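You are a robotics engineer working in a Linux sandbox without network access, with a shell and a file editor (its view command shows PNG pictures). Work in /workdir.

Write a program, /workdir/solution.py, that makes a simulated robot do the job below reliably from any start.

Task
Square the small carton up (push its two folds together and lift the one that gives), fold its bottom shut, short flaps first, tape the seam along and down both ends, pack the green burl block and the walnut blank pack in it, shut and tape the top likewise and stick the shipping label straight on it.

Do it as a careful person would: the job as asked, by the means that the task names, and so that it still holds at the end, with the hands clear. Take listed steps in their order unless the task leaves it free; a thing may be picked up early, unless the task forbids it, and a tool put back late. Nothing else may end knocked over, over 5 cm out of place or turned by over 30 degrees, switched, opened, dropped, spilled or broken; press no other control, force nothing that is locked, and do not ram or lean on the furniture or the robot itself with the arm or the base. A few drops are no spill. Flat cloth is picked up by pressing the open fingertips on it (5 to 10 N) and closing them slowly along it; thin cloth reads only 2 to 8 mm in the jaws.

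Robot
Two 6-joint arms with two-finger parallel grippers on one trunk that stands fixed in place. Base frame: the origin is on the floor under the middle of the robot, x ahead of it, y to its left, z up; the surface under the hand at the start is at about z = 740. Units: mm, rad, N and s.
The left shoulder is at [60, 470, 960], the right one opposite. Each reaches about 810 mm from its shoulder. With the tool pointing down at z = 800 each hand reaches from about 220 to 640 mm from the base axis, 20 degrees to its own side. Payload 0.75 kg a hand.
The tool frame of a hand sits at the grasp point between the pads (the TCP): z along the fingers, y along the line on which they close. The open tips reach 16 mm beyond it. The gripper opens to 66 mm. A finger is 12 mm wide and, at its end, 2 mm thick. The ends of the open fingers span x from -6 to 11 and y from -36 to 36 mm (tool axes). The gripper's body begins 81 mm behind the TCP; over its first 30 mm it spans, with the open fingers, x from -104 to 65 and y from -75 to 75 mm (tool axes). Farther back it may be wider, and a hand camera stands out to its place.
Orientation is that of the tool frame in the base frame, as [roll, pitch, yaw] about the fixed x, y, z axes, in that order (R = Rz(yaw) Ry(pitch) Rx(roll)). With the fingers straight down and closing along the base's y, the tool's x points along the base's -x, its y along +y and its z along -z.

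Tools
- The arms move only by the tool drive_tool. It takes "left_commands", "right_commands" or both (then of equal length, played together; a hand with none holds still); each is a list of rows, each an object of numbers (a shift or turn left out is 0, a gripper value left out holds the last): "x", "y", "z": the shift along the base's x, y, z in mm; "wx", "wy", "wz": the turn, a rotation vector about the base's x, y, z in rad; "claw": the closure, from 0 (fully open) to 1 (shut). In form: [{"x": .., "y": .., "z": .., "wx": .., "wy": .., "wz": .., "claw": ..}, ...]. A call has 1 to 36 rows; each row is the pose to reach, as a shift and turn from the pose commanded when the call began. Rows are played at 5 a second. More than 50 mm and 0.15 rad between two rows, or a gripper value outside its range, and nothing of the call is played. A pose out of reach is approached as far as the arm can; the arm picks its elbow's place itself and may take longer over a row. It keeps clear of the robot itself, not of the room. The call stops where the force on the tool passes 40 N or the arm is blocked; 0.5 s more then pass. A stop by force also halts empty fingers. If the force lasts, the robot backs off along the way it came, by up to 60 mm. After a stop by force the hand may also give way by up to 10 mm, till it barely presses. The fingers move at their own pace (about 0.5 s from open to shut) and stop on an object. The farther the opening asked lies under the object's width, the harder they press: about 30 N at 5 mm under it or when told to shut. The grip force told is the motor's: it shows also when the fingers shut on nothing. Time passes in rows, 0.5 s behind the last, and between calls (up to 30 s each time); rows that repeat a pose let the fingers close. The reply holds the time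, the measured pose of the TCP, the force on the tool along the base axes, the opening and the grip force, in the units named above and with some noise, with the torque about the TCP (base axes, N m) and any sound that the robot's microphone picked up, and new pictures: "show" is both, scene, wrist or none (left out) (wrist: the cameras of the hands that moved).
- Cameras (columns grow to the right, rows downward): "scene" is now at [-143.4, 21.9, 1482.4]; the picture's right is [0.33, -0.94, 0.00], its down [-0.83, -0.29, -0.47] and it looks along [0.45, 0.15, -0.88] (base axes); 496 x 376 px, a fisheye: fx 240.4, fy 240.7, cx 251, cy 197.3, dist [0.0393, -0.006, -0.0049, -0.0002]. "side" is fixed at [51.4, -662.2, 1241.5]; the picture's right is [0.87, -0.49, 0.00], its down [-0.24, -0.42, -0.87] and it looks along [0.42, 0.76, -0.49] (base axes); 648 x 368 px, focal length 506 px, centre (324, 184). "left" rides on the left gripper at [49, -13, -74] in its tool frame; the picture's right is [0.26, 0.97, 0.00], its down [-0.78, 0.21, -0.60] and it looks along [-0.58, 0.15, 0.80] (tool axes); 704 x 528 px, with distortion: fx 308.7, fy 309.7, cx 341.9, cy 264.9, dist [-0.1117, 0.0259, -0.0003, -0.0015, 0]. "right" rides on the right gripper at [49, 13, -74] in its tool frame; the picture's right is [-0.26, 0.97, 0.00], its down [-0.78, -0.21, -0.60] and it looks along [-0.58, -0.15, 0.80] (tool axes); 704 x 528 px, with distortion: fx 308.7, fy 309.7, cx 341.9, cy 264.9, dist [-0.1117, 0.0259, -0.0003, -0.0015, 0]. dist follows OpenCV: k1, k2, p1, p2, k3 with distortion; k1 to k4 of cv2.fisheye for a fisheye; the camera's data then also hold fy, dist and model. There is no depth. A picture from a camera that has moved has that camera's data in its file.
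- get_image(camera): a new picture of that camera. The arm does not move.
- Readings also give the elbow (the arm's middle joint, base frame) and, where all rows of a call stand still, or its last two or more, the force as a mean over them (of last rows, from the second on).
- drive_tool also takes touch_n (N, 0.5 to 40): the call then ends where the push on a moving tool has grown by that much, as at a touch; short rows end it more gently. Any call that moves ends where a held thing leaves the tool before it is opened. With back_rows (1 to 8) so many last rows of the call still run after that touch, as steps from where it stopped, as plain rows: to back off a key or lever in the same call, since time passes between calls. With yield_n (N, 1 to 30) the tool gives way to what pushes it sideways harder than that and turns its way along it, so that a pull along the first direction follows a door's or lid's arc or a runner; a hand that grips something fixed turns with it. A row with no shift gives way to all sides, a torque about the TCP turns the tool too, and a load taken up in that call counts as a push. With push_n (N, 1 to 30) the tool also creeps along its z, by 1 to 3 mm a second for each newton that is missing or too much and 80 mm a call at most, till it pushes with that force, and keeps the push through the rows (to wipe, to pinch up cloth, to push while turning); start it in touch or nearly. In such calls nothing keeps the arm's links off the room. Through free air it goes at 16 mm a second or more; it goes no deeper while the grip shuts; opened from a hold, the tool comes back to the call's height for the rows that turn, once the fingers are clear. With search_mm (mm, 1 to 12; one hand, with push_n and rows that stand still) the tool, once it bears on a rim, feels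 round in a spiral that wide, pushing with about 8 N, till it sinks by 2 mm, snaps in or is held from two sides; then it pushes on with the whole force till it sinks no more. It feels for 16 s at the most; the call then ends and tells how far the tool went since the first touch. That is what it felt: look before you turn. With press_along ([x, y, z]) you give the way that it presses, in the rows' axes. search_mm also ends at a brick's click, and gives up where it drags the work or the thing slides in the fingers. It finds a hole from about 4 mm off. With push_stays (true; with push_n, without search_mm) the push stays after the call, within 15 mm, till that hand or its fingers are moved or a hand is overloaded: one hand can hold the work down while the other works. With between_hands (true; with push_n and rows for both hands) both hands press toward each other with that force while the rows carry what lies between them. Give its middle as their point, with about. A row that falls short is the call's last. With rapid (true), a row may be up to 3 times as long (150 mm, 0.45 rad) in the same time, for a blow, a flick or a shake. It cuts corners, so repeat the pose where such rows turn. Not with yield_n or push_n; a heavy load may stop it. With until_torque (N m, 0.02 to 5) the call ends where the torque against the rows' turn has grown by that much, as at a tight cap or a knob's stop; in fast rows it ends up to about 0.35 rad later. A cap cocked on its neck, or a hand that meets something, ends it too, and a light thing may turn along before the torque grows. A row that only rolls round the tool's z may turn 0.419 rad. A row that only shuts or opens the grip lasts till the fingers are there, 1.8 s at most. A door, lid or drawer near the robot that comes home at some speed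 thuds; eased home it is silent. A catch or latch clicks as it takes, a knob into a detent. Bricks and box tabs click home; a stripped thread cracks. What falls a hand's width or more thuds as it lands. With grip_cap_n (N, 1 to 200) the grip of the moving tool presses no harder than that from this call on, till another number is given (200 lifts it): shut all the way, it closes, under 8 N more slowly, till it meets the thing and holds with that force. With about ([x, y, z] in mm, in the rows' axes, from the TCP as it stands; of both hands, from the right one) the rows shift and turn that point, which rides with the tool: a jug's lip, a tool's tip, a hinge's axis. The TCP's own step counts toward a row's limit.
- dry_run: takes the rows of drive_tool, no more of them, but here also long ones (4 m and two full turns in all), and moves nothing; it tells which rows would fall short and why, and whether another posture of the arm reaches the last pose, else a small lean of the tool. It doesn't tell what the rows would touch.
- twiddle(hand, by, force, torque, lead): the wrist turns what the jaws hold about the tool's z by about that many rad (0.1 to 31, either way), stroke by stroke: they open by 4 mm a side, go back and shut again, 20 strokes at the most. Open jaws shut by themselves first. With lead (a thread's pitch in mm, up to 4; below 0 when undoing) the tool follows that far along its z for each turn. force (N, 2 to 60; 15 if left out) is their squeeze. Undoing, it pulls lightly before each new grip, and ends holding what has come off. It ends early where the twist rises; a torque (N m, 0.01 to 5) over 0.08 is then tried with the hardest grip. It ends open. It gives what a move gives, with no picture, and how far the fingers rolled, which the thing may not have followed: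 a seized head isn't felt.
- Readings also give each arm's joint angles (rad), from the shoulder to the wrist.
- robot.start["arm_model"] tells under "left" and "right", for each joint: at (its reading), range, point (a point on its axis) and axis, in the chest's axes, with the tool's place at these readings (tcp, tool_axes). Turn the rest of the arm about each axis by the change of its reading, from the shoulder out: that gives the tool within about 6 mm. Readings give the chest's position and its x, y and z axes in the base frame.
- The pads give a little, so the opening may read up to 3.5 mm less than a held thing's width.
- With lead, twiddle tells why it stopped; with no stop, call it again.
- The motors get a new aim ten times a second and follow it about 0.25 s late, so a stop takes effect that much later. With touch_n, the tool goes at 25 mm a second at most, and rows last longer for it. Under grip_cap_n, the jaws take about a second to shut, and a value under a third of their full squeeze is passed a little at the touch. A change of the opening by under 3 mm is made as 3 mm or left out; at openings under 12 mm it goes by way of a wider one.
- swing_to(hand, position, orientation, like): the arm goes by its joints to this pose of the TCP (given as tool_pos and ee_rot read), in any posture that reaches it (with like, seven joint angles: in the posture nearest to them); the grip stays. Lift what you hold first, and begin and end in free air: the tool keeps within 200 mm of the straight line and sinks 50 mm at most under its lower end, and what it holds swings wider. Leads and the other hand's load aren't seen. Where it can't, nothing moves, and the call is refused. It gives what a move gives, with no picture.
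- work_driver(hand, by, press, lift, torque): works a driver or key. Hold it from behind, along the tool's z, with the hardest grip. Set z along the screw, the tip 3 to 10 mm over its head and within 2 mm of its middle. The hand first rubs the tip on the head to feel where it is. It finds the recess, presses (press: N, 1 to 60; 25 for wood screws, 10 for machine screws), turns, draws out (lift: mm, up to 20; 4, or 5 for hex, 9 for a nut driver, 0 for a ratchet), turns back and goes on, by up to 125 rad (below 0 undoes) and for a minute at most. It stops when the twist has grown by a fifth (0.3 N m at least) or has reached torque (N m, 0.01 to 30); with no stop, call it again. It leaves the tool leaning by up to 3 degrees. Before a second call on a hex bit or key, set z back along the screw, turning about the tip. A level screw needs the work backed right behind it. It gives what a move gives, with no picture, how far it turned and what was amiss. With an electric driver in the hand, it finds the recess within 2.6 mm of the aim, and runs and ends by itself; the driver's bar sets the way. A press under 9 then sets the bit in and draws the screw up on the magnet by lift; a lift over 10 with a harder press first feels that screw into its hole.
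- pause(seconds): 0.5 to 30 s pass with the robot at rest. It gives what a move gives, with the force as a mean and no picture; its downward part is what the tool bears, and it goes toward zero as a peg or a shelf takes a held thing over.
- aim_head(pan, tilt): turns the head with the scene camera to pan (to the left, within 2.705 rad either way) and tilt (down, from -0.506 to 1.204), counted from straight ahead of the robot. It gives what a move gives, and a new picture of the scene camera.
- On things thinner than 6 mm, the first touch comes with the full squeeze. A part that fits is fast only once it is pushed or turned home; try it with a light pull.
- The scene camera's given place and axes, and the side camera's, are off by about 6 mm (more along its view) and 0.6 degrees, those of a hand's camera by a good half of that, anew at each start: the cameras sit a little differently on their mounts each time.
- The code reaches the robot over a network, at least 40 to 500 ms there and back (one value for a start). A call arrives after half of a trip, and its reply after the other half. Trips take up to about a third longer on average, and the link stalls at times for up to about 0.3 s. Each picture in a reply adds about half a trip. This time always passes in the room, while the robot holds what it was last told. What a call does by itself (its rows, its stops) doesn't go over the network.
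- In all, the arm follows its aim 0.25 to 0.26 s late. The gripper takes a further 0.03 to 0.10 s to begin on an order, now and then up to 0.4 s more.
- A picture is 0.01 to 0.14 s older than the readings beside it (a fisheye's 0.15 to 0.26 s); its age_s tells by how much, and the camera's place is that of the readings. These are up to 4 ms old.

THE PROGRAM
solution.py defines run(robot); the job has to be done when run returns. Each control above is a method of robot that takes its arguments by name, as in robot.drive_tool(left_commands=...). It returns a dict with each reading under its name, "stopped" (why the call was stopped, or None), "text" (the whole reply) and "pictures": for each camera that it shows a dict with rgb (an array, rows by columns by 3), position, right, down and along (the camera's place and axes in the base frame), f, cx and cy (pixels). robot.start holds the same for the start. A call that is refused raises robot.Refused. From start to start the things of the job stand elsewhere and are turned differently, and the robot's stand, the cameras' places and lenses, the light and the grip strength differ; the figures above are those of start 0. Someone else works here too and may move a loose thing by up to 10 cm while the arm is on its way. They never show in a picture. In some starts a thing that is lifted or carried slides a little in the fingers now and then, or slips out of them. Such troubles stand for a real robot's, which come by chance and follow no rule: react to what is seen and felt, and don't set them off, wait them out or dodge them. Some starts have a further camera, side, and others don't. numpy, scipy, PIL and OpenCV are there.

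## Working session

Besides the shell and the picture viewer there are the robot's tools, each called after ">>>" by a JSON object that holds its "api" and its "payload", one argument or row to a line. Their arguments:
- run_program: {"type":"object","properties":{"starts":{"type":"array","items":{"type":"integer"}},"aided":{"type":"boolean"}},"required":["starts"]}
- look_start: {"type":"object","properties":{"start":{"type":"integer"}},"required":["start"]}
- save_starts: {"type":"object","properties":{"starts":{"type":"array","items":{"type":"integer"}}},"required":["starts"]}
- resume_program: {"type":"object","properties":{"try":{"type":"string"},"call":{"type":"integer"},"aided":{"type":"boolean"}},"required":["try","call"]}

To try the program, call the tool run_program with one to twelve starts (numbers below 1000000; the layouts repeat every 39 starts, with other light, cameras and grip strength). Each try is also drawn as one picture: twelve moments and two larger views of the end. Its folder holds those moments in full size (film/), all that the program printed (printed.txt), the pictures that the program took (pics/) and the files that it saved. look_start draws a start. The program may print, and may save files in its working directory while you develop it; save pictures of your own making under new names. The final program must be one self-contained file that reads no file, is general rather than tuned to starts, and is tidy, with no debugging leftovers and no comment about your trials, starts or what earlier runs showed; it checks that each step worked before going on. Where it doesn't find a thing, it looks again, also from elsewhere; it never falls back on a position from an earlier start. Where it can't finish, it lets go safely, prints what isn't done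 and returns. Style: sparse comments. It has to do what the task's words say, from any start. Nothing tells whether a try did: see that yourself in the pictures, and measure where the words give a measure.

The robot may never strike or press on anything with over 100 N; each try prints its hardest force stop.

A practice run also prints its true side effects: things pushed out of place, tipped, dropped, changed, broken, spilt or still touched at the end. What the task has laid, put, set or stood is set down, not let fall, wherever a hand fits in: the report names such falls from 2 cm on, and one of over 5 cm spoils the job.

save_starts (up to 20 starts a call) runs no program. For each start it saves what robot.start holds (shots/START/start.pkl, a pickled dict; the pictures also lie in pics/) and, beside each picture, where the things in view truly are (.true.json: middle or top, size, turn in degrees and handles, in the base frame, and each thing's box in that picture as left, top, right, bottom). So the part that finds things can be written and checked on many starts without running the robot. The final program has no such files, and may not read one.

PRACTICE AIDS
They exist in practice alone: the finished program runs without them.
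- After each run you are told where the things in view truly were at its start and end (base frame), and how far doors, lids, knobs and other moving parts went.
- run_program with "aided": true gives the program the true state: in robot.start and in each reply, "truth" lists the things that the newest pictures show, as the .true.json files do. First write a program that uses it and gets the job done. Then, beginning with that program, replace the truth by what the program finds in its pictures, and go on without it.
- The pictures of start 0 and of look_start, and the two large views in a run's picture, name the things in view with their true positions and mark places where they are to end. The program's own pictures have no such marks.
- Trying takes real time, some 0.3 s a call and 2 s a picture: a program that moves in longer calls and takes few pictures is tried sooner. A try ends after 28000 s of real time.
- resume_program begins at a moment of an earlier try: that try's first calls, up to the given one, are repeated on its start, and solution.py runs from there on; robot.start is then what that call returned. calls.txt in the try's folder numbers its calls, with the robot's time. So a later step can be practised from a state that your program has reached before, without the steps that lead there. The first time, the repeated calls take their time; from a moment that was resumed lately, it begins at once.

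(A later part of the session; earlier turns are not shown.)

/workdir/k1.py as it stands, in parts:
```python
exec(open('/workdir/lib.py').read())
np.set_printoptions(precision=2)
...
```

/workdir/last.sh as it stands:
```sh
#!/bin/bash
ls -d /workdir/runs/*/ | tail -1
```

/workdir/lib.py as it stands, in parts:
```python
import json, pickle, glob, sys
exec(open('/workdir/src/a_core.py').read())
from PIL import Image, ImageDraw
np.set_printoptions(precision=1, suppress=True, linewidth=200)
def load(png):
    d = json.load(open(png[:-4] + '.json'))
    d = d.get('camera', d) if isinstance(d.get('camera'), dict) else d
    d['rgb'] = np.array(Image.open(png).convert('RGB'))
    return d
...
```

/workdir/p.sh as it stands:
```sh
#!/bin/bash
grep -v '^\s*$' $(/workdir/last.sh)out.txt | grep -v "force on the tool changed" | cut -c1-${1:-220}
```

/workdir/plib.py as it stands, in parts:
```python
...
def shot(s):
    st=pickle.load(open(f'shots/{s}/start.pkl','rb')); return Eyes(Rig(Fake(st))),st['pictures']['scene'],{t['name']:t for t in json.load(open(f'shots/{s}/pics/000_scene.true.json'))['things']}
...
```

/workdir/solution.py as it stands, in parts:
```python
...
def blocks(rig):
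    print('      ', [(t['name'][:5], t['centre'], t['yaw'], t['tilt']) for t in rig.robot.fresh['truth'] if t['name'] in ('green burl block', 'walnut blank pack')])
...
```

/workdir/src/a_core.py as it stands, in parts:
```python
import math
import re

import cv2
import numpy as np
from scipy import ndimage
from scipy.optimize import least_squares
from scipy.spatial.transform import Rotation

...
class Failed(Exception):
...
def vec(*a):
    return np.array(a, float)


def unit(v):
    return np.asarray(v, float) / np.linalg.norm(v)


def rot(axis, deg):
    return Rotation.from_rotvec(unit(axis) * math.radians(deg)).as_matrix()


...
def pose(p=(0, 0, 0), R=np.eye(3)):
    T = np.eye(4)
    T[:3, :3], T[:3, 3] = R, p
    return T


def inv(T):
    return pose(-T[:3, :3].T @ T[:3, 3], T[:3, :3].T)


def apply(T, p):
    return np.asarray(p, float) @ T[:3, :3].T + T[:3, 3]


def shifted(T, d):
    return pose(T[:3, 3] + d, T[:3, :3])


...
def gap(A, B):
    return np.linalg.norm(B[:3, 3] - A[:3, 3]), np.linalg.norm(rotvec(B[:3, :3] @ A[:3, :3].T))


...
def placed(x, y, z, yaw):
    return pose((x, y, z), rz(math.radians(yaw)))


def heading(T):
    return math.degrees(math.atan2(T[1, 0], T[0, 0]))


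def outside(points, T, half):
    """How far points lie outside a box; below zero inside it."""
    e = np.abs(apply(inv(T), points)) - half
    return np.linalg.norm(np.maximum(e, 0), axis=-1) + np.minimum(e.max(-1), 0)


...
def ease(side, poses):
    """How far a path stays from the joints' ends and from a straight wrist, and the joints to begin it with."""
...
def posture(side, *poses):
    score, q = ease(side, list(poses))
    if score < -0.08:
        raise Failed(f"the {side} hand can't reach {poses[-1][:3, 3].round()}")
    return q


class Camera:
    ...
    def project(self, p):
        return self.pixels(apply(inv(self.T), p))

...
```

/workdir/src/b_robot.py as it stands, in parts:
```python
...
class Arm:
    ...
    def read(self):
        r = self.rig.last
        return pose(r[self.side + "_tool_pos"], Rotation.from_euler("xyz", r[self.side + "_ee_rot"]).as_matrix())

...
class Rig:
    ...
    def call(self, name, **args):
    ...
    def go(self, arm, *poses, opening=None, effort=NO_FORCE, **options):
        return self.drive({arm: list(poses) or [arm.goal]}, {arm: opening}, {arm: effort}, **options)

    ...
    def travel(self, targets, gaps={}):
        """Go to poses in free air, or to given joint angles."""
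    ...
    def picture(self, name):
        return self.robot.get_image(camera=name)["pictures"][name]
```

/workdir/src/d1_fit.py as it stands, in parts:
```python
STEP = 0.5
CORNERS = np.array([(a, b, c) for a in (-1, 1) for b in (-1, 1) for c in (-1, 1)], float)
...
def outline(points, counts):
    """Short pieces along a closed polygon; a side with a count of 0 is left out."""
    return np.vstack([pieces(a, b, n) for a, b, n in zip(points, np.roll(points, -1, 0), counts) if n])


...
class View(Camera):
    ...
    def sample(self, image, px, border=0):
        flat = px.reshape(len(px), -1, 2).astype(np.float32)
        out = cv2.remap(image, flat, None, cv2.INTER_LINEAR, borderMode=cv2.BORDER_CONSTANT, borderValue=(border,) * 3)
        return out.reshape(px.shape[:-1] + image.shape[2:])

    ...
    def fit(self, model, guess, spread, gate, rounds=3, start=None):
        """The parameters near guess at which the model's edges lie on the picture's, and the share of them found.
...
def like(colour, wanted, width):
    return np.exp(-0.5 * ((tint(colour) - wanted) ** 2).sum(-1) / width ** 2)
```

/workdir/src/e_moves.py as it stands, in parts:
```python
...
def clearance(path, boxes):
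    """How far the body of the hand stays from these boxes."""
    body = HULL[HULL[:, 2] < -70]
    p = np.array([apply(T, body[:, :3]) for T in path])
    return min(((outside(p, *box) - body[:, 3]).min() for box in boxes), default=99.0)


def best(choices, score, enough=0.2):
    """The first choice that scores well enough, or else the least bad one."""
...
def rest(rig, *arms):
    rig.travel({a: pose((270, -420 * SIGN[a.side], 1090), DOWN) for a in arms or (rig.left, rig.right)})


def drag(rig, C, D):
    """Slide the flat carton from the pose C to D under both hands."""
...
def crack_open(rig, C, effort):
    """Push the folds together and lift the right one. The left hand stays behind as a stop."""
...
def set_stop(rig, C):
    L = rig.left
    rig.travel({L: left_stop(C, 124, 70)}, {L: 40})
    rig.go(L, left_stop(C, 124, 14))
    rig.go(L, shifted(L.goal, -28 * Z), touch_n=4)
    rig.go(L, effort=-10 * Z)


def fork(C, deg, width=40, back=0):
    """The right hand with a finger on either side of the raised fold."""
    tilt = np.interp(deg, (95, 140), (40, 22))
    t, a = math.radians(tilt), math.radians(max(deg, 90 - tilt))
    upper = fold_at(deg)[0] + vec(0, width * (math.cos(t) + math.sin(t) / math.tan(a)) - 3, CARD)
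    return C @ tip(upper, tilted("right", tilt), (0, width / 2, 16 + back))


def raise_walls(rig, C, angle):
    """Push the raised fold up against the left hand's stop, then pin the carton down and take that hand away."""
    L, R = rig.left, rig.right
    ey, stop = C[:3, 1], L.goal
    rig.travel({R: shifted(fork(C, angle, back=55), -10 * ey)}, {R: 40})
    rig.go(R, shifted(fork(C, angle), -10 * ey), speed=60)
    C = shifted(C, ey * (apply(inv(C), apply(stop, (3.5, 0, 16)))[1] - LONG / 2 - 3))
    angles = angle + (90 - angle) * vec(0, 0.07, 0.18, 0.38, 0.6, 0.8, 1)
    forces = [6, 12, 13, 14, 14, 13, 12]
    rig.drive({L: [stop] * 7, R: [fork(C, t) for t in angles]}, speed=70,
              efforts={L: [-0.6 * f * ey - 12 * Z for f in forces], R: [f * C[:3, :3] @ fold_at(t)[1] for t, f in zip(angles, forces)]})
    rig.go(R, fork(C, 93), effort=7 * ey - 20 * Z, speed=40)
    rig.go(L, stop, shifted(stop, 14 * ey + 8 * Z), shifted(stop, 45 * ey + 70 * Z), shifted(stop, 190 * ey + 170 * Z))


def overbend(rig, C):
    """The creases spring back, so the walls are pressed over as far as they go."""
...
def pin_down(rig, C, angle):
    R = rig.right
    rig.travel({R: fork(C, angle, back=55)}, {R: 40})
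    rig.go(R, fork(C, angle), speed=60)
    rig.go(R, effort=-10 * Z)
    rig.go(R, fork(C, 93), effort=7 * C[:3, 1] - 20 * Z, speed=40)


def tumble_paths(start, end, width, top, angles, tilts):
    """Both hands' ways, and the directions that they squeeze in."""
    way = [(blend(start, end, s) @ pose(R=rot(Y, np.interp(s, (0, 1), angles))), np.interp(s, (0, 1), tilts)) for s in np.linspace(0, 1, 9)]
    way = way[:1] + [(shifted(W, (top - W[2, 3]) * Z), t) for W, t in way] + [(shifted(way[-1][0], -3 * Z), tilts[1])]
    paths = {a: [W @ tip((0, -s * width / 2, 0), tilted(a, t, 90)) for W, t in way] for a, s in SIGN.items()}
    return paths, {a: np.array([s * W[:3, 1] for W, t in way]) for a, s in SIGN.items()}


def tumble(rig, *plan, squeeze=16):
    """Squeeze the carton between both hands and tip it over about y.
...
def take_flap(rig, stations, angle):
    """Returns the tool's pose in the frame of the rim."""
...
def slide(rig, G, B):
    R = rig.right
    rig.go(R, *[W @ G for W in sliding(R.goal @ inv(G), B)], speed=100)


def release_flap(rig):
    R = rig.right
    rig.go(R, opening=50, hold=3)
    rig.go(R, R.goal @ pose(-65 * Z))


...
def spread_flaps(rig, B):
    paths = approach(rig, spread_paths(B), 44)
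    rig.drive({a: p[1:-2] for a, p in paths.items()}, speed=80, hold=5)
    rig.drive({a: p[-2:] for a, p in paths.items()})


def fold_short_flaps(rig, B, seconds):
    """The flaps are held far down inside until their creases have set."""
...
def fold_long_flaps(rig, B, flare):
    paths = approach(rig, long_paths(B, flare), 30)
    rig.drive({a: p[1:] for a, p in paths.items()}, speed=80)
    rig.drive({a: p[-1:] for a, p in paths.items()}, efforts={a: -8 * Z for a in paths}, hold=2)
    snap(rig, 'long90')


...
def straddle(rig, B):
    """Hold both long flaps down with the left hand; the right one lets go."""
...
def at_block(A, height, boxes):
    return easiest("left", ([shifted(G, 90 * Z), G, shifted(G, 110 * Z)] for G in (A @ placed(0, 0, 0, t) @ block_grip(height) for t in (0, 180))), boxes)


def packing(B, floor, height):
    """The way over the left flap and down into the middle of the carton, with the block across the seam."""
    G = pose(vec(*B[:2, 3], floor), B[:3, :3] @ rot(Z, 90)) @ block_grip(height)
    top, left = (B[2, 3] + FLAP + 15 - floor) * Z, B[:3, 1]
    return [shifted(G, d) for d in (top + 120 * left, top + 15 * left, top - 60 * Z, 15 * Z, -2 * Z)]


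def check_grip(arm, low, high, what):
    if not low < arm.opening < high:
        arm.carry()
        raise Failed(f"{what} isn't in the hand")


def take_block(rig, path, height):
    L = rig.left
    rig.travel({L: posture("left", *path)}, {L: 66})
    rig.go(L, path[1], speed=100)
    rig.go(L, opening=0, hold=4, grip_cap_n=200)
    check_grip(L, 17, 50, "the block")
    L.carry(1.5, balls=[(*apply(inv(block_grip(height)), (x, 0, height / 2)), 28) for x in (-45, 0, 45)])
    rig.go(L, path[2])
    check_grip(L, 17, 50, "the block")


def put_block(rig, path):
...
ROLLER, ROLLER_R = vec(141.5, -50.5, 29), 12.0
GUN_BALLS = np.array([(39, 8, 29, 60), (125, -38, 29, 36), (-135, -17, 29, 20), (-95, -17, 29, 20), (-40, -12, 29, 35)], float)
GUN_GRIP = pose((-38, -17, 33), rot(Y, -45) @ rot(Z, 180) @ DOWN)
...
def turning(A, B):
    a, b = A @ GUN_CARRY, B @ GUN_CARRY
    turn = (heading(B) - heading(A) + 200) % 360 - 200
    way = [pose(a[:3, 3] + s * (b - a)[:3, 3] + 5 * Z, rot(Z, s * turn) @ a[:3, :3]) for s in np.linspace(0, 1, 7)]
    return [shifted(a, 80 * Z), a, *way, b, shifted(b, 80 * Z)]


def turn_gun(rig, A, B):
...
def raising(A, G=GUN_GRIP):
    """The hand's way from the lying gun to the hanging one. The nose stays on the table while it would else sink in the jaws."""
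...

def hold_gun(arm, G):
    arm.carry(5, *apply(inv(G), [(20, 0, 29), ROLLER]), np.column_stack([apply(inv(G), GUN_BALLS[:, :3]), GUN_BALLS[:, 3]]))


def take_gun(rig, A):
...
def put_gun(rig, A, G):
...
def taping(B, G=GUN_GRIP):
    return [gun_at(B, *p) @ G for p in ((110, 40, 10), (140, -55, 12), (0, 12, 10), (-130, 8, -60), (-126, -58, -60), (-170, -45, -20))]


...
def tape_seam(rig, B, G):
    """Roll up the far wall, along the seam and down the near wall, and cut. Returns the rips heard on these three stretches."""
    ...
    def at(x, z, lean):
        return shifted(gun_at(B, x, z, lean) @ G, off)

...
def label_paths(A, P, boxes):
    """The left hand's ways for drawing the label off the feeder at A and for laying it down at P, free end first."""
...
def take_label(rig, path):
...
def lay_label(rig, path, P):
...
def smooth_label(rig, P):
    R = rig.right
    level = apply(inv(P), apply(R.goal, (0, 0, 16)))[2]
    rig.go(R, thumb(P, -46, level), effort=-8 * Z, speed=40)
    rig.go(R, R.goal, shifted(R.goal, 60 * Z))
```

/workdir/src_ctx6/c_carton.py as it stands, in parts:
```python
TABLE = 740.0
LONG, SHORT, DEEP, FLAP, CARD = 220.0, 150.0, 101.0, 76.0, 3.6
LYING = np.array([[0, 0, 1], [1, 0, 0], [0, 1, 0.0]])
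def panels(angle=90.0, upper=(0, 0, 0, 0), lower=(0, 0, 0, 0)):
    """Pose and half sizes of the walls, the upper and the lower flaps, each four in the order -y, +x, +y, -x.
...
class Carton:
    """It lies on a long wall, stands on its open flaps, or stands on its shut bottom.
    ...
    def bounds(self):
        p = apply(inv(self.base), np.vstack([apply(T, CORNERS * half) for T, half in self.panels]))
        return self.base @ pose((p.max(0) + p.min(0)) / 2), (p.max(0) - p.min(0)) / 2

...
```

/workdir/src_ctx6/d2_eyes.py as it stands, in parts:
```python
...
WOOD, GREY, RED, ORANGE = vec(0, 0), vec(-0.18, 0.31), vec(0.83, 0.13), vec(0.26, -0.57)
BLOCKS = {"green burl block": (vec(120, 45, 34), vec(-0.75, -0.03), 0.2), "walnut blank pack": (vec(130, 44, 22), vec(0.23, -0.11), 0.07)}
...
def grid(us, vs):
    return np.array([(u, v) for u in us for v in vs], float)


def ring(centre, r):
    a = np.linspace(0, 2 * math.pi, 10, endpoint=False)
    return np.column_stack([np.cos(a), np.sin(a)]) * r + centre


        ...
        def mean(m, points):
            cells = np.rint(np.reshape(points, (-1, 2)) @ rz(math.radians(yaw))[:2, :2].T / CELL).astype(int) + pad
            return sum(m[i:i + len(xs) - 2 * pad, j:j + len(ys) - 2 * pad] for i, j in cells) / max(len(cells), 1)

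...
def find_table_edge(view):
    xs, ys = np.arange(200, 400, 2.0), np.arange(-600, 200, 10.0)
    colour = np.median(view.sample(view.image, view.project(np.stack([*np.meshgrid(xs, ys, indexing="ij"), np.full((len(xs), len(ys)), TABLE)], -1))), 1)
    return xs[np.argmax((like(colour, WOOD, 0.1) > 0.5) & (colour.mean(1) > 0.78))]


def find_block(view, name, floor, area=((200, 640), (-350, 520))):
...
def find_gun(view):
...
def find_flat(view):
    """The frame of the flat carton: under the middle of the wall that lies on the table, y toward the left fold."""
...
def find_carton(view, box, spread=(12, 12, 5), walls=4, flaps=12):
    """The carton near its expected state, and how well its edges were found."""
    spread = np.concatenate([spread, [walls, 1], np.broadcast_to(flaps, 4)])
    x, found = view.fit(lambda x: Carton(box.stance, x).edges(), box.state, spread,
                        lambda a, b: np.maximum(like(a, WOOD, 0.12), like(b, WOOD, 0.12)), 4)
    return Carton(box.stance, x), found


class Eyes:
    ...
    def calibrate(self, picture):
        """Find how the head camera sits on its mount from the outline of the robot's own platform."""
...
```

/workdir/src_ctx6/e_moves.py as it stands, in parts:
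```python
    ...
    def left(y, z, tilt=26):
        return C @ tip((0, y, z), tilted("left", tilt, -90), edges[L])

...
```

```bash
cd /workdir
cat > src/f_job.py <<'E'


LOOKS = ((-0.1, 0.8), (0.35, 0.75), (-0.55, 0.75))
SHUT = (90, 90, 90, 90)


def comfort(paths, boxes):
    return min(min(ease(side, path)[0], (clearance(path, boxes) + 6) / 80) for side, path in paths.items())


def near(A, B, mm, deg):
    return np.linalg.norm(A[:2, 3] - B[:2, 3]) < mm and gap(A, B)[1] < math.radians(deg)


def block_box(name, A):
    half = BLOCKS[name][0] / 2
    return shifted(A, half[2] * Z), half


class Job:
    def __init__(self, robot):
        self.rig = Rig(robot)
        self.eyes = Eyes(self.rig)
        self.blocks, self.packed, self.held = {}, [], None
        self.box, self.gun_grip, self.tries = None, None, 0

    def steps(self):
        return [("look the table over", self.survey), ("make room", self.make_room), ("square the carton up", self.square_up),
                ("stand it on end", self.stand_up), ("shut and tape the bottom", self.seal_bottom), ("turn it over", self.turn_over),
                ("pack the blocks", self.pack), ("shut and tape the top", self.seal_top), ("stick the label on", self.stick_label),
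                ("put the tape gun back", self.tidy_up)]

    def attempt(self, step):
        for self.tries in range(5):
            try:
                return step()
            except Failed as why:
                note('  FAILED: %s' % why)
                trouble = why
                self.back_off()
        raise trouble

    def back_off(self):
        rig = self.rig
        for arm in (rig.left, rig.right):
            with suppress(Failed):
                rig.go(arm, opening=None if arm.weight else max(arm.opening, 40), hold=2)
                rig.go(arm, shifted(arm.goal, 40 * Z - 20 * arm.goal[:3, 2]), shifted(arm.goal, 90 * Z - 40 * arm.goal[:3, 2]))
        with suppress(Failed):
            self.lay_gun_down()
        with suppress(Failed):
            rest(rig)

    def turn_head(self, pan, tilt):
        return self.rig.call("aim_head", pan=pan, tilt=tilt)["pictures"]["scene"]

    def find(self, what, finder):
        """Look for a thing; if need be, with the free arms drawn back and from other sides."""
        rig = self.rig
        found = finder(self.eyes.view(rig.picture("scene")))
        if found is None:
            note('  %s not seen at once' % what)
            free = [a for a in (rig.left, rig.right) if not (a.weight or a.effort.any() or a.opening < 12)]
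            if free:
                rest(rig, *free)
            for look in LOOKS[::-1]:
                if found is None or look == LOOKS[0]:
                    view = self.eyes.view(self.turn_head(*look))
                    found = finder(view) if found is None else found
        if found is None:
            raise Failed(f"{what} can't be seen")
        return found

    def see(self, *guesses, **spread):
        """Find the carton near one of the states that it may be in."""
        def finder(view):
            fits = [find_carton(view, box, **spread) for box in guesses]
            if max(found for _, found in fits) < 0.6:
                shifts = [np.pad(d, (0, 7)) for d in grid((-60, 0, 60), (-60, 0, 60))]
                fits += [find_carton(view, Carton(box.stance, box.state + d), **{**spread, "spread": (25, 25, 12)}) for box in guesses for d in shifts]
            box, found = max(fits, key=lambda fit: fit[1])
            csnap(self.rig, box, found)
            return box if found > 0.5 else None

        return self.keep(self.find("the carton", finder))

    def keep(self, box):
        self.box, self.rig.obstacles["carton"] = box, box.bounds()
        return box

    def see_flat(self):
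        return self.keep(Carton.at("lying", self.find("the flat carton", find_flat), angle=2))

    def see_blocks(self):
        """A block that is out of sight has the other one lying on it."""
        names = [name for name in BLOCKS if name not in self.packed and name != self.held]

        def finder(view):
            found = {name: find_block(view, name, TABLE) for name in names}
            seen = [A for A in found.values() if A is not None]
            if len(seen) == len(names) and (len(seen) < 2 or gap(*seen)[0] > 42):
                return found
            if len(names) == 2 and self.piled:
                upper, lower = sorted(names, key=lambda name: name != self.piled)
                A = find_block(view, upper, TABLE + BLOCKS[lower][0][2])
                return None if A is None else {upper: A, lower: placed(*A[:2, 3], TABLE, heading(A))}

        self.blocks = self.find("a block", finder)
        bsnap(self.rig, self.blocks)

    def things(self, *but):
        return [self.feeder] + [block_box(name, A) for name, A in self.blocks.items() if name not in but]

    def left_limit(self, x, width):
        """How far to the left the table is free in a band round x."""
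        points = np.vstack([apply(T, outline(CORNERS[[0, 2, 6, 4]] * half, [6] * 4)[:, 0]) for T, half in self.things()])
        return points[np.abs(points[:, 0] - x) < width, 1].min(initial=300)

    def survey(self):
        rest(self.rig)
        for pan in (0.0, 0.3, -0.3):
            if self.eyes.calibrate(self.turn_head(pan, 1.15)):
                break
        self.x = max(350, find_table_edge(self.eyes.view(self.turn_head(*LOOKS[0]))) + 96)
        self.label = self.find("the label", find_label)
        self.feeder = self.label @ pose((14, 0, -38)), vec(72, 60, 38)
        self.gun = self.gun_home = self.find("the tape gun", find_gun)
        self.piled = None
        self.see_blocks()
        self.see_flat()

    def make_room(self):
        self.clear_blocks()
        self.flat_spot = placed(self.x, np.clip(min(self.box.base[1, 3], self.left_limit(self.x, 90) - 290), -260, -100), TABLE, 0)
        view = self.eyes.view(self.rig.picture("scene"))
        self.parking = parking(view, self.gun, self.flat_spot)
        note('  spot %s parking %s %.0f' % (self.flat_spot[:2, 3], self.parking[:2, 3], heading(self.parking)))
        self.move_gun(self.parking)

    def move_gun(self, goal):
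        turn_gun(self.rig, self.find("the tape gun", find_gun), goal)
        rest(self.rig, self.rig.right)
        self.gun = self.find("the tape gun", find_gun)
        if not near(self.gun, goal, 30, 15):
            raise Failed("the tape gun isn't where it was to go")

    def clear_blocks(self):
        """Lay a block that is in the way of the work on the other one."""
        if self.held is None:
            self.see_blocks()
            edges = {name: apply(T, CORNERS * half)[:, 1].min() for name in self.blocks for T, half in [block_box(name, self.blocks[name])]}
            name = min(edges, key=edges.get)
            if self.piled or edges[name] > 45:
                return
            self.fetch(name)
        name, L = self.held, self.rig.left
        self.see_blocks()
        (lower, A), = self.blocks.items()
        down = at_block(shifted(A, BLOCKS[lower][0][2] * Z), BLOCKS[name][0][2], [self.feeder])[1]
        self.put([shifted(down, d * Z) for d in (70, 15, -2)])
        self.piled = name
        rest(self.rig, L)
        self.see_blocks()

    def fetch(self, name):
        rig, height = self.rig, BLOCKS[name][0][2]
        for _ in range(4):
            try:
                take_block(rig, at_block(self.blocks[name], height, self.things(name)), height)
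                self.held, self.piled = name, None
                return
            except Failed as why:
                note('  %s' % why)
                trouble = why
                rig.go(rig.left, shifted(rig.left.goal, 60 * Z), opening=66)
                rest(rig, rig.left)
                self.see_blocks()
        raise trouble

    def put(self, path):
        try:
            put_block(self.rig, path)
        finally:
            self.held = self.held if self.rig.left.weight else None

    def square_up(self):
        rig, box = self.rig, self.box
        if self.tries:
            box = self.see(*(Carton.at("lying", box.base, angle=a) for a in (4, 20, 40, 62, 85)), walls=9, flaps=2)
        if box.angle < 9:
            self.clear_blocks()
            for _ in range(3):
                box = self.see_flat()
                if near(box.base, self.flat_spot, 18, 6):
                    break
                drag(rig, box.base, self.flat_spot)
            else:
                raise Failed("the flat carton won't slide")
            crack_open(rig, box.base, 30 + 2 * self.tries)
            box = self.see(*(Carton.at("lying", box.base, angle=a) for a in (4, 18)), walls=7, flaps=2)
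            if box.angle < 9:
                raise Failed("the folds didn't open")
        elif box.angle < 60:
            set_stop(rig, box.base)
        if box.angle < 85:
            C = raise_walls(rig, box.base, box.angle) if box.angle < 60 else pin_down(rig, box.base, box.angle)
            overbend(rig, C)
            rest(rig)
            box = self.see(Carton.at("lying", C, angle=86), walls=8, flaps=3)
        if box.angle < 85:
            raise Failed("the walls sprang back")

    def tip_over(self, plans, stance, yaw):
        """Tumble the carton by the most comfortable of these plans, and see that it stands as it should."""
        plan = best(plans, lambda plan: comfort(tumble_paths(*plan)[0], self.things()), 0.12)
        before, after = self.box, Carton.at(stance, plan[1] @ placed(0, 0, 0, yaw))
        self.guesses = [after, before]
        tumble(self.rig, *plan)
        if self.see(after, before).stance != stance:
            raise Failed("the carton slipped")

    def stand_up(self):
        if self.tries and self.see(*self.guesses).stance == "on flaps":
            return
        box = self.box
        start = placed(*box.frame[:3, 3] + 8 * Z, box.yaw)
        ends = (placed(max(378, self.x), y, TABLE + FLAP + DEEP / 2, 0) for y in (-120, -140, -160))
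        self.tip_over(((start, end, LONG + 2 * CARD, TABLE + 172, (0, 90), (80, 80)) for end in ends), "on flaps", -90)

    def turn_over(self):
        if self.tries and self.see(*self.guesses).stance == "on bottom":
            return
        box = self.box
        start = placed(*box.frame[:3, 3] - 12 * Z, box.yaw)
        ends = (placed(x, y, TABLE + CARD + DEEP / 2 + 12, 0) for y in (-180, -195) for x in (max(365, self.x), 385))
        self.tip_over(((start, end, SHORT + 2 * CARD, TABLE + 185, (180, 0), (110, 76)) for end in ends), "on bottom", 0)

    def rim_at(self, x, y, yaw):
        return placed(x, y, self.box.rim[2, 3], yaw)

    def top_spot(self):
        return self.rim_at(max(365, self.x), -85, -37)

    def seal_bottom(self):
        self.seal(self.rim_at(np.clip(self.x, 365, 385), -112, -27))

    def seal_top(self):
        self.seal(self.top_spot())

    def seal(self, spot):
        rig, box = self.rig, self.box
        if self.tries:
            box = self.see(*(Carton.at(box.stance, box.base, (a, b, a, b)) for a, b in ((-25, 0), (0, 85), (45, 85))), flaps=18)
        if not near(box.rim, spot, 22, 7):
            slide(rig, take_flap(rig, [box.rim, spot], box.flaps[0]), spot)
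            release_flap(rig)
            box = self.see(Carton.at(box.stance, spot, box.flaps))
        fold_short_flaps(rig, box.rim, 12 + 6 * self.tries)
        box = self.see(Carton.at(box.stance, box.base, (box.flaps[0], 88, box.flaps[2], 88)), (8, 8, 4))
        if box.flaps[1::2].min() < 76:
            raise Failed("the short flaps sprang back")
        fold_long_flaps(rig, box.rim, max(-box.flaps[::2].min(), 0))
        box = self.see(Carton.at(box.stance, box.base, SHUT), (8, 8, 4), flaps=2)
        straddle(rig, box.rim)
        rest(rig, rig.right)
        self.gun = self.find("the tape gun", find_gun)
        box = self.see(box, (6, 6, 3), flaps=2)
        take_gun(rig, self.gun)
        self.gun_grip = GUN_GRIP
        path = taping(box.rim)
        rig.travel({rig.right: posture("right", *path)})
        gsnap(rig, 'hover')
        rips = tape_seam(rig, box.rim, self.gun_grip)
        note('  rips %s' % rips)
        self.lay_gun_down()
        rest(rig)
        self.see(box, flaps=2)

    def lay_gun_down(self):
        if self.rig.right.weight:
            put_gun(self.rig, self.parking, self.gun_grip)

    def pack(self):
        rig, box = self.rig, self.box
        if self.tries:
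            box = self.see(box, flaps=20)
        if box.flaps[::2].max() > -25:
            spread_flaps(rig, box.rim)
            box = self.see(Carton.at(box.stance, box.base, (-50, 0, -50, 0)))
        rest(rig, rig.left)
        aside = self.rim_at(box.base[0, 3], -180, 0)

        def suits(B):
            corners = apply(B, outline(CORNERS[[0, 2, 6, 4]] * (LONG / 2 + 4, SHORT / 2 + 4, 35), [8] * 4)[:, 0])
            return min(ease("left", packing(B, TABLE, 34))[0], outside(corners, *self.feeder).min() / 50)

        spot = best((self.rim_at(x, y, yaw) for x in (min(self.x, 365), 345, 325) for y in (-70, -50, -90) for yaw in (3, 15, -9)), suits)
        G = take_flap(rig, [box.rim, aside, spot, self.top_spot()], box.flaps[0])
        while len(self.packed) < len(BLOCKS):
            if self.held is None:
                slide(rig, G, aside)
                self.keep(Carton.at(box.stance, aside, box.flaps))
                self.see_blocks()
                self.fetch(self.piled or next(iter(self.blocks)))
            name, floor = self.held, TABLE + CARD + sum(BLOCKS[name][0][2] for name in self.packed)
            height = BLOCKS[name][0][2]
            rig.travel({rig.left: posture("left", *packing(spot, floor, height))})
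            hsnap(rig, 'held')
            slide(rig, G, spot)
            box = self.see(Carton.at(box.stance, spot, box.flaps), (8, 8, 4))
            self.put(packing(box.rim, floor, height))
            hsnap(rig, 'packed')
            self.packed.append(name)
            self.blocks.pop(name, None)
            rest(rig, rig.left)
        slide(rig, G, self.top_spot())
        release_flap(rig)
        self.see(Carton.at(box.stance, self.top_spot(), box.flaps))

    def stick_label(self):
        rig = self.rig
        self.label = self.find("the label", find_label)
        box = self.see(self.box, flaps=2)
        P = box.rim @ pose((0, -33, CARD))
        take, lay = label_paths(self.label, P, [self.feeder, box.bounds()])
        take_label(rig, take)
        lay_label(rig, lay, P)
        smooth_label(rig, P)
        rest(rig)
        self.see(box, flaps=2)

    def tidy_up(self):
        self.move_gun(self.gun_home)
        rest(self.rig)


def run(robot):
    job = Job(robot)
    steps = job.steps()
    for k, (name, step) in enumerate(steps):
        try:
            job.attempt(step)
        except Failed as why:
            print(f"Stopped because {why}. Not done: {', '.join(name for name, _ in steps[k:])}.")
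            return
    print("The carton is packed, taped and labelled.")
E
python3 - <<'E'
import re
p='/workdir/src/e_moves.py'; s=open(p).read()
s=s.replace("""shifted(stop, 190 * ey + 170 * Z))
""","""shifted(stop, 190 * ey + 170 * Z))
    return C
""")
s=s.replace("""    rig.go(R, effort=-10 * Z)
    rig.go(R, fork(C, 93), effort=7 * C[:3, 1] - 20 * Z, speed=40)
""","""    rig.go(R, effort=-10 * Z)
    rig.go(R, fork(C, 93), effort=7 * C[:3, 1] - 20 * Z, speed=40)
    return C
""")
s=s.replace("""def hold_gun(arm, G):""","""def parking(view, A, C):
    \"\"\"A place on the bare table for the gun that now lies at A, clear of the work on the carton at C.\"\"\"
    bare = ((like(view.image, WOOD, 0.12) > 0.4) & (view.hidden == 0)).astype(np.float32)
    rim = np.vstack([np.column_stack([ring(ball[:2], ball[3] + 12), np.zeros(10)]) for ball in GUN_BALLS])
    right = min(C[1, 3] - 275, -385)
    zones = [(placed(C[0, 3], 0, TABLE, 0), vec(135, -right, 99)), (C, vec(45, 320, 99))]

    def score(B):
        p = apply(B, rim)
        own = outside(p, A @ pose((20, -10, 0)), vec(190, 110, 99)) < 0
        taken = np.mean(np.where(own, 0, 1 - view.sample(bare, view.project(p[None]))[0]))
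        room = min(0.2 - 3 * taken, *(0.2 + outside(p, *zone).min() / 200 for zone in zones), 0.2 + (p[:, 0].min() - C[0, 3] + 110) / 200)
        return room if room < 0 else min(room, ease("right", raising(B))[0], ease("right", turning(A, B))[0])

    spots = [(x, y, yaw) for x in range(390, 601, 30) for y in range(-690, -419, 30) for yaw in range(-155, -94, 15)]
    spots.sort(key=lambda s: np.linalg.norm((vec(*s) - (450, -560, -125)) * (1, 1, 3)))
    return best((placed(x, y, TABLE, yaw) for x, y, yaw in spots), score, 0.17)


def hold_gun(arm, G):""")
s=s.replace("""    rig.go(L, path[1], speed=100)
    rig.go(L, opening=0, hold=4, grip_cap_n=200)
    check_grip(L, 17""","""    hsnap(rig, 'hover')
    rig.go(L, path[1], speed=100)
    rig.go(L, opening=0, hold=4, grip_cap_n=200)
    check_grip(L, 17""")
s=s.replace("""    rig.go(L, path[2])
    check_grip(L, 17, 50, "the block")""","""    rig.go(L, path[2])
    hsnap(rig, 'lifted')
    check_grip(L, 17, 50, "the block")""")
open(p,'w').write(s)
p='/workdir/src/a_core.py'; s=open(p).read()
s=s.replace("import re\n","import re\nfrom contextlib import suppress\n").replace("from scipy.optimize import least_squares\n","")
open(p,'w').write(s)
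p='/workdir/lib.py'; s=open(p).read()
s=s.replace("from PIL import","from scipy.optimize import least_squares\nfrom PIL import",1)
open(p,'w').write(s)
E
cp src/dev.py src_ctx6/dev_ctx7.py
cat > src/dev.py <<'E'


import pickle, json, traceback, time as _time
np.set_printoptions(precision=1, suppress=True, linewidth=200)
LOG, _OUT = [], []
def print(*a):
    _OUT.append(' '.join(str(x) for x in a))
    open('out.txt', 'w').write('\n'.join(_OUT) + '\n')
note = print
def I(a): return str(np.round(a).astype(int).tolist()).replace(',', '')
class Spy:
    def __init__(self, robot):
        self.r, self.start, self.Refused, self.n, self.k = robot, robot.start, robot.Refused, 0, 0
        self.truth = {t['name']: t for t in robot.start.get('truth', [])}
        self.fresh = self.last = robot.start
        self.seen = {}
    def __getattr__(self, name):
        f = getattr(self.r, name)
        def g(**a):
            r = f(**a)
            self.n += 1; self.k += name != 'get_image'
            self.fresh = r
            if 'left_tool_pos' in r: self.last = r
            if r.get('pictures'): self.seen = {t['name']: t for t in r.get('truth', [])}
            for t in r.get('truth', []): self.truth[t['name']] = t
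            LOG.append(dict(n=self.n, k=self.k, name=name, args=a, reply={k: v for k, v in r.items() if k != 'pictures'},
                            pics={c: {k: v for k, v in p.items() if k != 'rgb'} for c, p in r.get('pictures', {}).items()}))
            if r.get('stopped') and 'as much as was asked' not in r['stopped']: print('  [%d] STOPPED %s' % (self.n, r['stopped'][:70]))
            for k in r:
                if ('heard' in k or 'reach' in k) and 'rip' not in str(r[k]): print('  [%d] %s: %s' % (self.n, k, str(r[k])[:90]))
            return r
        return g
NAMES = ['front', 'left', 'back', 'right']
def true_frame(rig):
    seen, mem = rig.robot.seen, rig.robot.truth
    get = lambda n, d=0: mem['small carton ' + n]['now'] if 'small carton ' + n in mem else d
    ang = next((seen['small carton %s wall' % n]['now'] if n != 'back' else 180 - seen['small carton back wall']['now'] for n in NAMES[1:] if 'small carton %s wall' % n in seen), get('left wall', 90))
    up, lo = [get(n + ' top flap') for n in NAMES], [get(n + ' bottom flap') for n in NAMES]
    names = ['small carton'] + ['small carton %s wall' % n for n in NAMES[1:]] + ['small carton %s %s flap' % (n, e) for e in ('top', 'bottom') for n in NAMES]
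    pairs = [(P[0][:3, 3], seen[n]['centre']) for n, P in zip(names, panels(ang, up, lo)) if n in seen]
    if len(pairs) < 3: return None
    A, B = (np.array(a, float) for a in zip(*pairs))
    Rm = Rotation.align_vectors(B - B.mean(0), A - A.mean(0))[0].as_matrix()
    return pose(B.mean(0) - Rm @ A.mean(0), Rm), ang, up, lo
def true_carton(rig):
    t = true_frame(rig)
    if t is None: return None
    F, ang, up, lo = t
    if F[2, 1] > 0.99:
        C = F @ pose((75 * math.cos(math.radians(ang)), 0, 0), LYING.T)
        return Carton('lying', (*C[:2, 3], heading(C), ang, 0, *up))
    if F[2, 2] < -0.99:
        C = F @ pose(R=rot(Y, 180)); b = Carton('on flaps', (*F[:2, 3], heading(C), 180 - ang, F[2, 3] - 866.5, lo[0], lo[3], lo[2], lo[1]))
    elif F[2, 2] > 0.99: b = Carton('on bottom', (*F[:2, 3], heading(F), ang, F[2, 3] - 794.1, *up))
    else: return None
    if not -135 < b.yaw < 45: b = Carton(b.stance, (*b.state[:2], (b.yaw + 360) % 360 - 180, *b.state[3:5], *np.roll(b.flaps, 2)))
    return b
def tbox(rig):
    b = true_carton(rig)
    if b is not None: return '%s %s' % (b.stance[-5:], I(b.state))
    t = true_frame(rig)
    return '?' if t is None else 'TILTED %s z%s ang%.0f' % (I(t[0][:3, 3]), I(t[0][:3, 2] * 100), t[1])
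def head(rig): return '[%d t%.0f]' % (rig.robot.n, rig.last['time_s'])
def state(rig, tag='', more=''):
    print(head(rig), tag, *('| %s e%s F%s g%.0f' % (a.side[0].upper(), I(a.read[:3, 3] - a.goal[:3, 3]), I(a.force), a.opening) for a in (rig.left, rig.right)), more)
def snap(rig, tag=''):
    if SNAPS: rig.picture('scene')
    state(rig, tag, tbox(rig) if SNAPS else '')
def csnap(rig, box, found):
    print(head(rig), 'see', box.stance[-5:], I(box.state), '%.2f' % found, 'true', tbox(rig))
def tthing(rig, n):
    t = rig.robot.seen.get(n)
    return '-' if t is None else '%s y%d t%d' % (I(t['centre']), t['yaw'], t['tilt'])
def bsnap(rig, blocks):
    print(head(rig), *('%s %s y%d true %s;' % (n[:5], I(A[:3, 3]), heading(A), tthing(rig, n)) for n, A in blocks.items()))
def hsnap(rig, tag):
    if SNAPS:
        rig.picture('left'); print(head(rig), tag, 'L', I(rig.left.read[:3, 3]), 'g%.0f' % rig.left.opening, *(tthing(rig, n) for n in BLOCKS))
def lsnap(rig, tag):
    if SNAPS:
        rig.picture('left'); t = tthing(rig, 'shipping label'); rig.picture('scene'); state(rig, tag, t + ' ' + tthing(rig, 'shipping label'))
        if 'side' in SIDE: rig.picture('side')
def gsnap(rig, tag):
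    R = rig.right
    if not SNAPS: return
    rig.picture('scene')
    b, t = true_carton(rig), rig.robot.seen.get('red tape gun')
    s = '%s %s: %s' % (head(rig), tag, tbox(rig))
    if t is None and SNAPS > 1:
        rig.picture('right'); t = rig.robot.seen.get('red tape gun')
    if b is not None and t is not None:
        c, h = np.array(t['centre'], float), np.array(t['handles'][0], float)
        Rm = Rotation.align_vectors([unit(h - c), R.read[:3, 1]], [unit(vec(-94, -17, 0)), GUN_GRIP[:3, 1]], weights=[10, 1])[0].as_matrix()
        G = pose(c - Rm @ vec(0, 0, 29), Rm); W, rel = inv(b.rim) @ G, inv(G) @ R.read
        s += ' | roller %s lean %.0f roll %.0f | grip %s phi %.0f pry %.0f' % (I(apply(W, ROLLER) - CARD * Z), math.degrees(math.atan2(-W[0, 0], -W[2, 0])), math.degrees(math.asin(W[1, 0])), I(rel[:3, 3]), math.degrees(math.atan2(rel[0, 2], -rel[2, 2])), math.degrees(math.asin(rel[0, 1])))
    Bt = (b.rim if b is not None else np.eye(4))[:3, :3].T
    print(s, 'g%.0f e%s F%s M%s' % (R.opening, I(Bt @ (R.read[:3, 3] - R.goal[:3, 3])), I(Bt @ R.force), I(Bt @ R.moment / 10)))
SIDE = []
def run(robot):
    spy = Spy(robot)
    SIDE.extend(robot.start.get('pictures', {}))
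    job = Job(spy); rig = job.rig
    first = 0
    if RESUME:
        d = pickle.load(open(RESUME, 'rb')); first = d['step']
        job.__dict__.update(d['job']); job.eyes.mount = d['mount']; rig.obstacles = d['obstacles']; spy.k = d['k']; spy.truth = {**d['truth'], **spy.truth}; SIDE.extend(d['side'])
        if 'box' in d: job.box = Carton(*d['box'])
        for a in (rig.left, rig.right): a.__dict__.update(d[a.side])
    try:
        for k, (name, step) in list(enumerate(job.steps()))[first:LAST + 1]:
            d = dict(step=k, job={n: v for n, v in job.__dict__.items() if n not in ('rig', 'eyes', 'box', 'guesses')}, mount=job.eyes.mount, obstacles=rig.obstacles, k=spy.k, truth=spy.truth, side=SIDE,
                     **{a.side: {n: v for n, v in a.__dict__.items() if n != 'rig'} for a in (rig.left, rig.right)})
            if job.box: d['box'] = job.box.stance, job.box.state
            pickle.dump(d, open('state_%d.pkl' % k, 'wb'))
            print('== %d %s: call %d t=%.0f' % (k, name, spy.k, rig.last['time_s']))
            job.attempt(step)
        print('== END t=%.0f' % rig.last['time_s'])
    except Exception:
        print(traceback.format_exc()[-600:])
    finally:
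        pickle.dump(LOG, open('log.pkl', 'wb'))
E
cat > mk.sh <<'E'
#!/bin/bash
# mk.sh final | mk.sh SNAPS LAST [RUN STEP] [extra.py via $EX]
cd /workdir; S="src/a_core.py src/b_robot.py src/c_carton.py src/d1_fit.py src/d2_eyes.py src/e_moves.py src/f_job.py"
if [ "$1" = final ]; then cat $S | grep -Ev '^\s*(note|state|[a-z]?snap)\(' > solution.py
else R=None; [ -n "$3" ] && R="'$(ls -d /workdir/runs/$3*)/state_$4.pkl'"
 (cat $S src/dev.py $EX; echo "SNAPS, LAST, RESUME = $1, $2, $R") > solution.py; fi
python3 -m py_compile solution.py
E
./mk.sh 1 3; cat > r3.py <<'E'
from plib import *
exec(open('src/e_moves.py').read()); exec(open('src/f_job.py').read())
for s in range(39):
    eyes,pic,T=shot(s); v=eyes.view(pic); t=time.time()
    G,C=find_gun(v),find_flat(v)
    if G is None or C is None: print(s,'none'); continue
    v.hidden*=0
    x=max(350,find_table_edge(v)+96); P=parking(v,G,placed(x,np.clip(C[1,3]-60,-260,-100),TABLE,0))
    print(s,x,C[:2,3].round(),G[:2,3].round(),P[:2,3],round(heading(P)),'%.2f %.2f %.1fs'%(ease('right',raising(P))[0],ease('right',turning(G,P))[0],time.time()-t))
E
python3 r3.py
```

```text
0 364.0 [431.  -8.] [ 509. -320.] [ 450. -570.] -125 0.30 0.30 0.2s
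1 350 [ 392. -130.] [ 420. -532.] [ 480. -570.] -125 0.30 0.30 0.2s
2 366.0 [427. -80.] [ 463. -394.] [ 450. -570.] -125 0.30 0.30 0.2s
3 350 [ 396. -128.] [ 426. -536.] [ 480. -570.] -125 0.30 0.30 0.2s
4 362.0 [ 477. -189.] [ 486. -543.] [ 480. -600.] -140 0.20 0.30 0.3s
5 408.0 [496. -28.] [ 524. -434.] [ 450. -570.] -125 0.30 0.30 0.2s
6 352.0 [ 476. -103.] [ 437. -510.] [ 450. -570.] -125 0.30 0.30 0.2s
7 none
8 362.0 [449. -86.] [ 479. -490.] [ 450. -570.] -125 0.30 0.30 0.2s
9 396.0 [ 454. -117.] [ 639. -467.] [ 450. -600.] -125 0.30 0.30 0.2s
10 350 [ 503. -178.] [ 465. -489.] [ 480. -600.] -125 0.30 0.30 0.2s
11 368.0 [ 432. -113.] [ 545. -515.] [ 480. -570.] -125 0.30 0.30 0.2s
12 350 [466. -54.] [ 437. -478.] [ 450. -570.] -125 0.30 0.30 0.2s
13 350 [424. -56.] [ 481. -441.] [ 450. -570.] -125 0.30 0.30 0.2s
14 364.0 [463. -55.] [ 501. -416.] [ 450. -570.] -125 0.30 0.30 0.2s
15 356.0 [429. -99.] [ 470. -494.] [ 450. -570.] -125 0.30 0.30 0.2s
16 354.0 [513. -48.] [ 523. -407.] [ 450. -570.] -125 0.30 0.30 0.2s
17 362.0 [ 403. -160.] [ 573. -577.] [ 480. -600.] -125 0.30 0.30 0.2s
18 362.0 [422. -46.] [ 460. -445.] [ 450. -480.] -140 0.25 0.30 0.4s
19 356.0 [ 415. -165.] [ 517. -501.] [ 480. -600.] -125 0.30 0.30 0.2s
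20 350 [325.  -6.] [ 435. -365.] [ 420. -540.] -125 0.30 0.30 0.2s
21 368.0 [501. -72.] [ 544. -482.] [ 420. -570.] -125 0.30 0.30 0.2s
22 350 [ 490. -226.] [ 396. -635.] [ 480. -600.] -140 0.20 0.30 0.3s
23 370.0 [376. -66.] [ 566. -545.] [ 450. -570.] -125 0.30 0.30 0.2s
24 368.0 [419. -52.] [ 581. -429.] [ 450. -570.] -125 0.30 0.30 0.2s
25 358.0 [ 374. -129.] [ 515. -587.] [ 480. -570.] -125 0.30 0.30 0.2s
26 350 [ 376. -162.] [ 461. -569.] [ 480. -570.] -125 0.30 0.30 0.2s
27 350 [434. -86.] [ 443. -525.] [ 450. -570.] -125 0.30 0.30 0.2s
28 352.0 [ 438. -123.] [ 466. -531.] [ 450. -570.] -125 0.30 0.30 0.2s
29 370.0 [417. -48.] [ 467. -514.] [ 450. -570.] -125 0.30 0.30 0.2s
30 350 [ 397. -290.] [ 505. -683.] [ 480. -600.] -140 0.20 0.30 0.3s
31 370.0 [412. -76.] [ 494. -454.] [ 450. -570.] -125 0.30 0.30 0.2s
32 352.0 [410. -15.] [ 499. -389.] [ 450. -540.] -125 0.30 0.30 0.2s
33 350 [ 470. -117.] [ 501. -494.] [ 450. -570.] -125 0.30 0.30 0.2s
34 350 [ 427. -129.] [ 420. -481.] [ 480. -570.] -125 0.30 0.30 0.2s
35 360.0 [ 523. -219.] [ 468. -604.] [ 510. -600.] -125 0.22 0.30 0.3s
36 350 [488. -88.] [ 451. -519.] [ 450. -570.] -125 0.30 0.30 0.2s
37 350 [ 455. -101.] [ 525. -553.] [ 450. -570.] -125 0.30 0.30 0.2s
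38 350 [ 444. -102.] [ 425. -497.] [ 450. -570.] -125 0.30 0.30 0.2s
```

>>> {"api": "run_program", "payload": {
  "starts": [32],
  "aided": true
}}

```text
start 32: the program ran to its end; ended at 161 s after 77 calls; force stops 1, the hardest at 40 N; side effects: none; picture: runs/067_start32/film.png
truly, at the start (base frame, mm): small carton middle [417.0, -20.0, 742.0], turned -84.0 degrees; green burl block middle [390.0, 190.0, 757.0], turned -5.0 degrees; small carton inside top [373.0, -24.0, 818.0], turned -84.0 degrees; walnut blank pack middle [404.0, 340.0, 751.0], turned 96.0 degrees; shipping label middle [584.0, 305.0, 815.0], turned -118.0 degrees; small carton front bottom flap middle [329.0, -29.0, 742.0], turned to 0.0 degrees (shut 90.0, open 0.0); small carton left bottom flap middle [329.0, 6.0, 748.0], turned to 0.0 degrees (shut 90.0, open 0.0); small carton back bottom flap middle [345.0, -178.0, 751.0], turned to 0.0 degrees (shut 90.0, open 0.0); small carton left wall middle [413.0, 15.0, 748.0], turned to 2.0 degrees (shut 90.0, open 0.0); maple pen blank middle [397.0, 465.0, 785.0], turned -90.0 degrees; small carton back wall middle [433.0, -169.0, 751.0], turned to 178.0 degrees (shut 90.0, open 0.0); maple pen blank middle [397.0, 510.0, 785.0], turned -90.0 degrees; label feeder middle [607.0, 292.0, 777.0], turned -118.0 degrees; blue sealing ring middle [331.0, 481.0, 767.0], turned -90.0 degrees; small carton left top flap middle [498.0, 24.0, 748.0], turned to 0.0 degrees (shut 90.0, open 0.0); small carton front top flap middle [505.0, -10.0, 742.0], turned to 0.0 degrees (shut 90.0, open 0.0)
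truly, at the end (base frame, mm): small carton middle [297.0, -99.0, 866.0], turned -82.0 degrees; green burl block middle [391.0, 190.0, 757.0], turned -5.0 degrees; small carton inside top [373.0, -88.0, 911.0], turned -82.0 degrees; walnut blank pack middle [404.0, 340.0, 751.0], turned 96.0 degrees; shipping label middle [584.0, 305.0, 815.0], turned -118.0 degrees; small carton right bottom flap middle [386.0, -232.0, 951.0], turned to -0.1 degrees (shut 90.0, open 0.0); small carton left bottom flap middle [355.0, -11.0, 951.0], turned to -0.1 degrees (shut 90.0, open 0.0); small carton right wall middle [386.0, -232.0, 866.0], turned to 64.3 degrees (shut 90.0, open 0.0); small carton left wall middle [355.0, -11.0, 866.0], turned to 64.3 degrees (shut 90.0, open 0.0); small carton back bottom flap middle [444.0, -143.0, 955.0], turned to 0.0 degrees (shut 90.0, open 0.0); small carton front bottom flap middle [297.0, -99.0, 955.0], turned to 0.3 degrees (shut 90.0, open 0.0); small carton right top flap middle [386.0, -232.0, 782.0], turned to -0.1 degrees (shut 90.0, open 0.0); small carton back wall middle [444.0, -143.0, 866.0], turned to 115.7 degrees (shut 90.0, open 0.0); small carton left top flap middle [355.0, -11.0, 782.0], turned to -0.0 degrees (shut 90.0, open 0.0); small carton back top flap middle [444.0, -143.0, 778.0], turned to 0.2 degrees (shut 90.0, open 0.0); small carton front top flap middle [297.0, -99.0, 778.0], turned to -0.1 degrees (shut 90.0, open 0.0)
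truly, parts that move: small carton front bottom flap turns from 90 (shut) to 0 (open) degrees: 0 at the start, 0 to 0.4 on the way, 0.3 at the end; small carton left bottom flap turns from 90 (shut) to 0 (open) degrees: 0 at the start, -0.1 to 0 on the way, -0.1 at the end; small carton back bottom flap turns from 90 (shut) to 0 (open) degrees: 0 at the start, 0 to 0 on the way, 0 at the end; small carton left wall turns from 90 (shut) to 0 (open) degrees: 2 at the start, 2 to 135 on the way, 64.3 at the end; small carton back wall turns from 90 (shut) to 0 (open) degrees: 178 at the start, 45 to 178 on the way, 115.7 at the end; small carton left top flap turns from 90 (shut) to 0 (open) degrees: 0 at the start, 0 to 0 on the way, -0 at the end; small carton front top flap turns from 90 (shut) to 0 (open) degrees: 0 at the start, -0.1 to 0.2 on the way, -0.1 at the end; small carton back top flap turns from 90 (shut) to 0 (open) degrees: 0 at the start, 0 to 0.2 on the way, 0.2 at the end
```

```bash
cd /workdir; ./p.sh
```

```text
== 0 look the table over: call 0 t=0
[8 t9] green [391 190 740] y-4 true [390 190 757] y-5 t0; walnu [406 341 740] y-84 true [404 340 751] y96 t0;
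== 1 make room: call 5 t=9
[10 t9] green [391 190 740] y-4 true [390 190 757] y-5 t0; walnu [406 341 740] y-84 true [404 340 751] y96 t0;
  spot [ 360.  -127.1] parking [ 450. -570.] -125
== 2 square the carton up: call 12 t=34
[21 t34] green [391 190 740] y-4 true [390 190 757] y-5 t0; walnu [406 341 740] y-84 true [404 340 751] y96 t0;
[35 t61] pressed [ -1.5 130.3   0.2] [   6.1 -241.5    6.1] | L e[-3 2 0] F[2 22 9] g40 | R e[2 2 0] F[2 -24 -2] g40 
[37 t65] arc | L e[-4 2 0] F[3 9 5] g40 | R e[4 7 7] F[-1 -10 9] g40 lying [374 -103 0 57 0 0 0 0 0]
[41 t71] see lying [378 -100 1 18 1 0 -1 -1 0] 0.90 true lying [375 -101 1 19 0 0 0 0 0]
  [45] STOPPED stopped in row 18 (left hand): the force on the tool passed its limit 
  FAILED: stopped in row 18 (left hand): the force on the tool passed its limit at 40 N (the readings are from after the stop); the commanded pose is now the measured one
[53 t97] see lying [382 -45 0 20 0 0 -1 -1 0] 0.87 true lying [380 -45 0 20 0 0 0 0 0]
[64 t128] over | L e[1 3 8] F[1 -1 0] g40 | R e[4 5 18] F[-5 -11 28] g41 lying [389 -10 -2 135 0 0 0 0 0]
[68 t138] see lying [385 -29 -1 85 0 0 -2 -1 2] 0.80 true ?
== 3 stand it on end: call 52 t=138
[72 t151] squeezed | L e[-1 -3 -2] F[0 12 0] g50 | R e[-1 1 -4] F[-2 -12 1] g50 
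[74 t156] turned | L e[2 3 -8] F[-2 15 -2] g51 | R e[-4 1 -1] F[-2 -13 4] g50 flaps [375 -114 -91 109 46 0 0 0 0]
[77 t161] see flaps [375 -96 -82 96 0 0 1 7 4] 0.72 true flaps [371 -121 -82 116 0 0 0 0 0]
== END t=161
```

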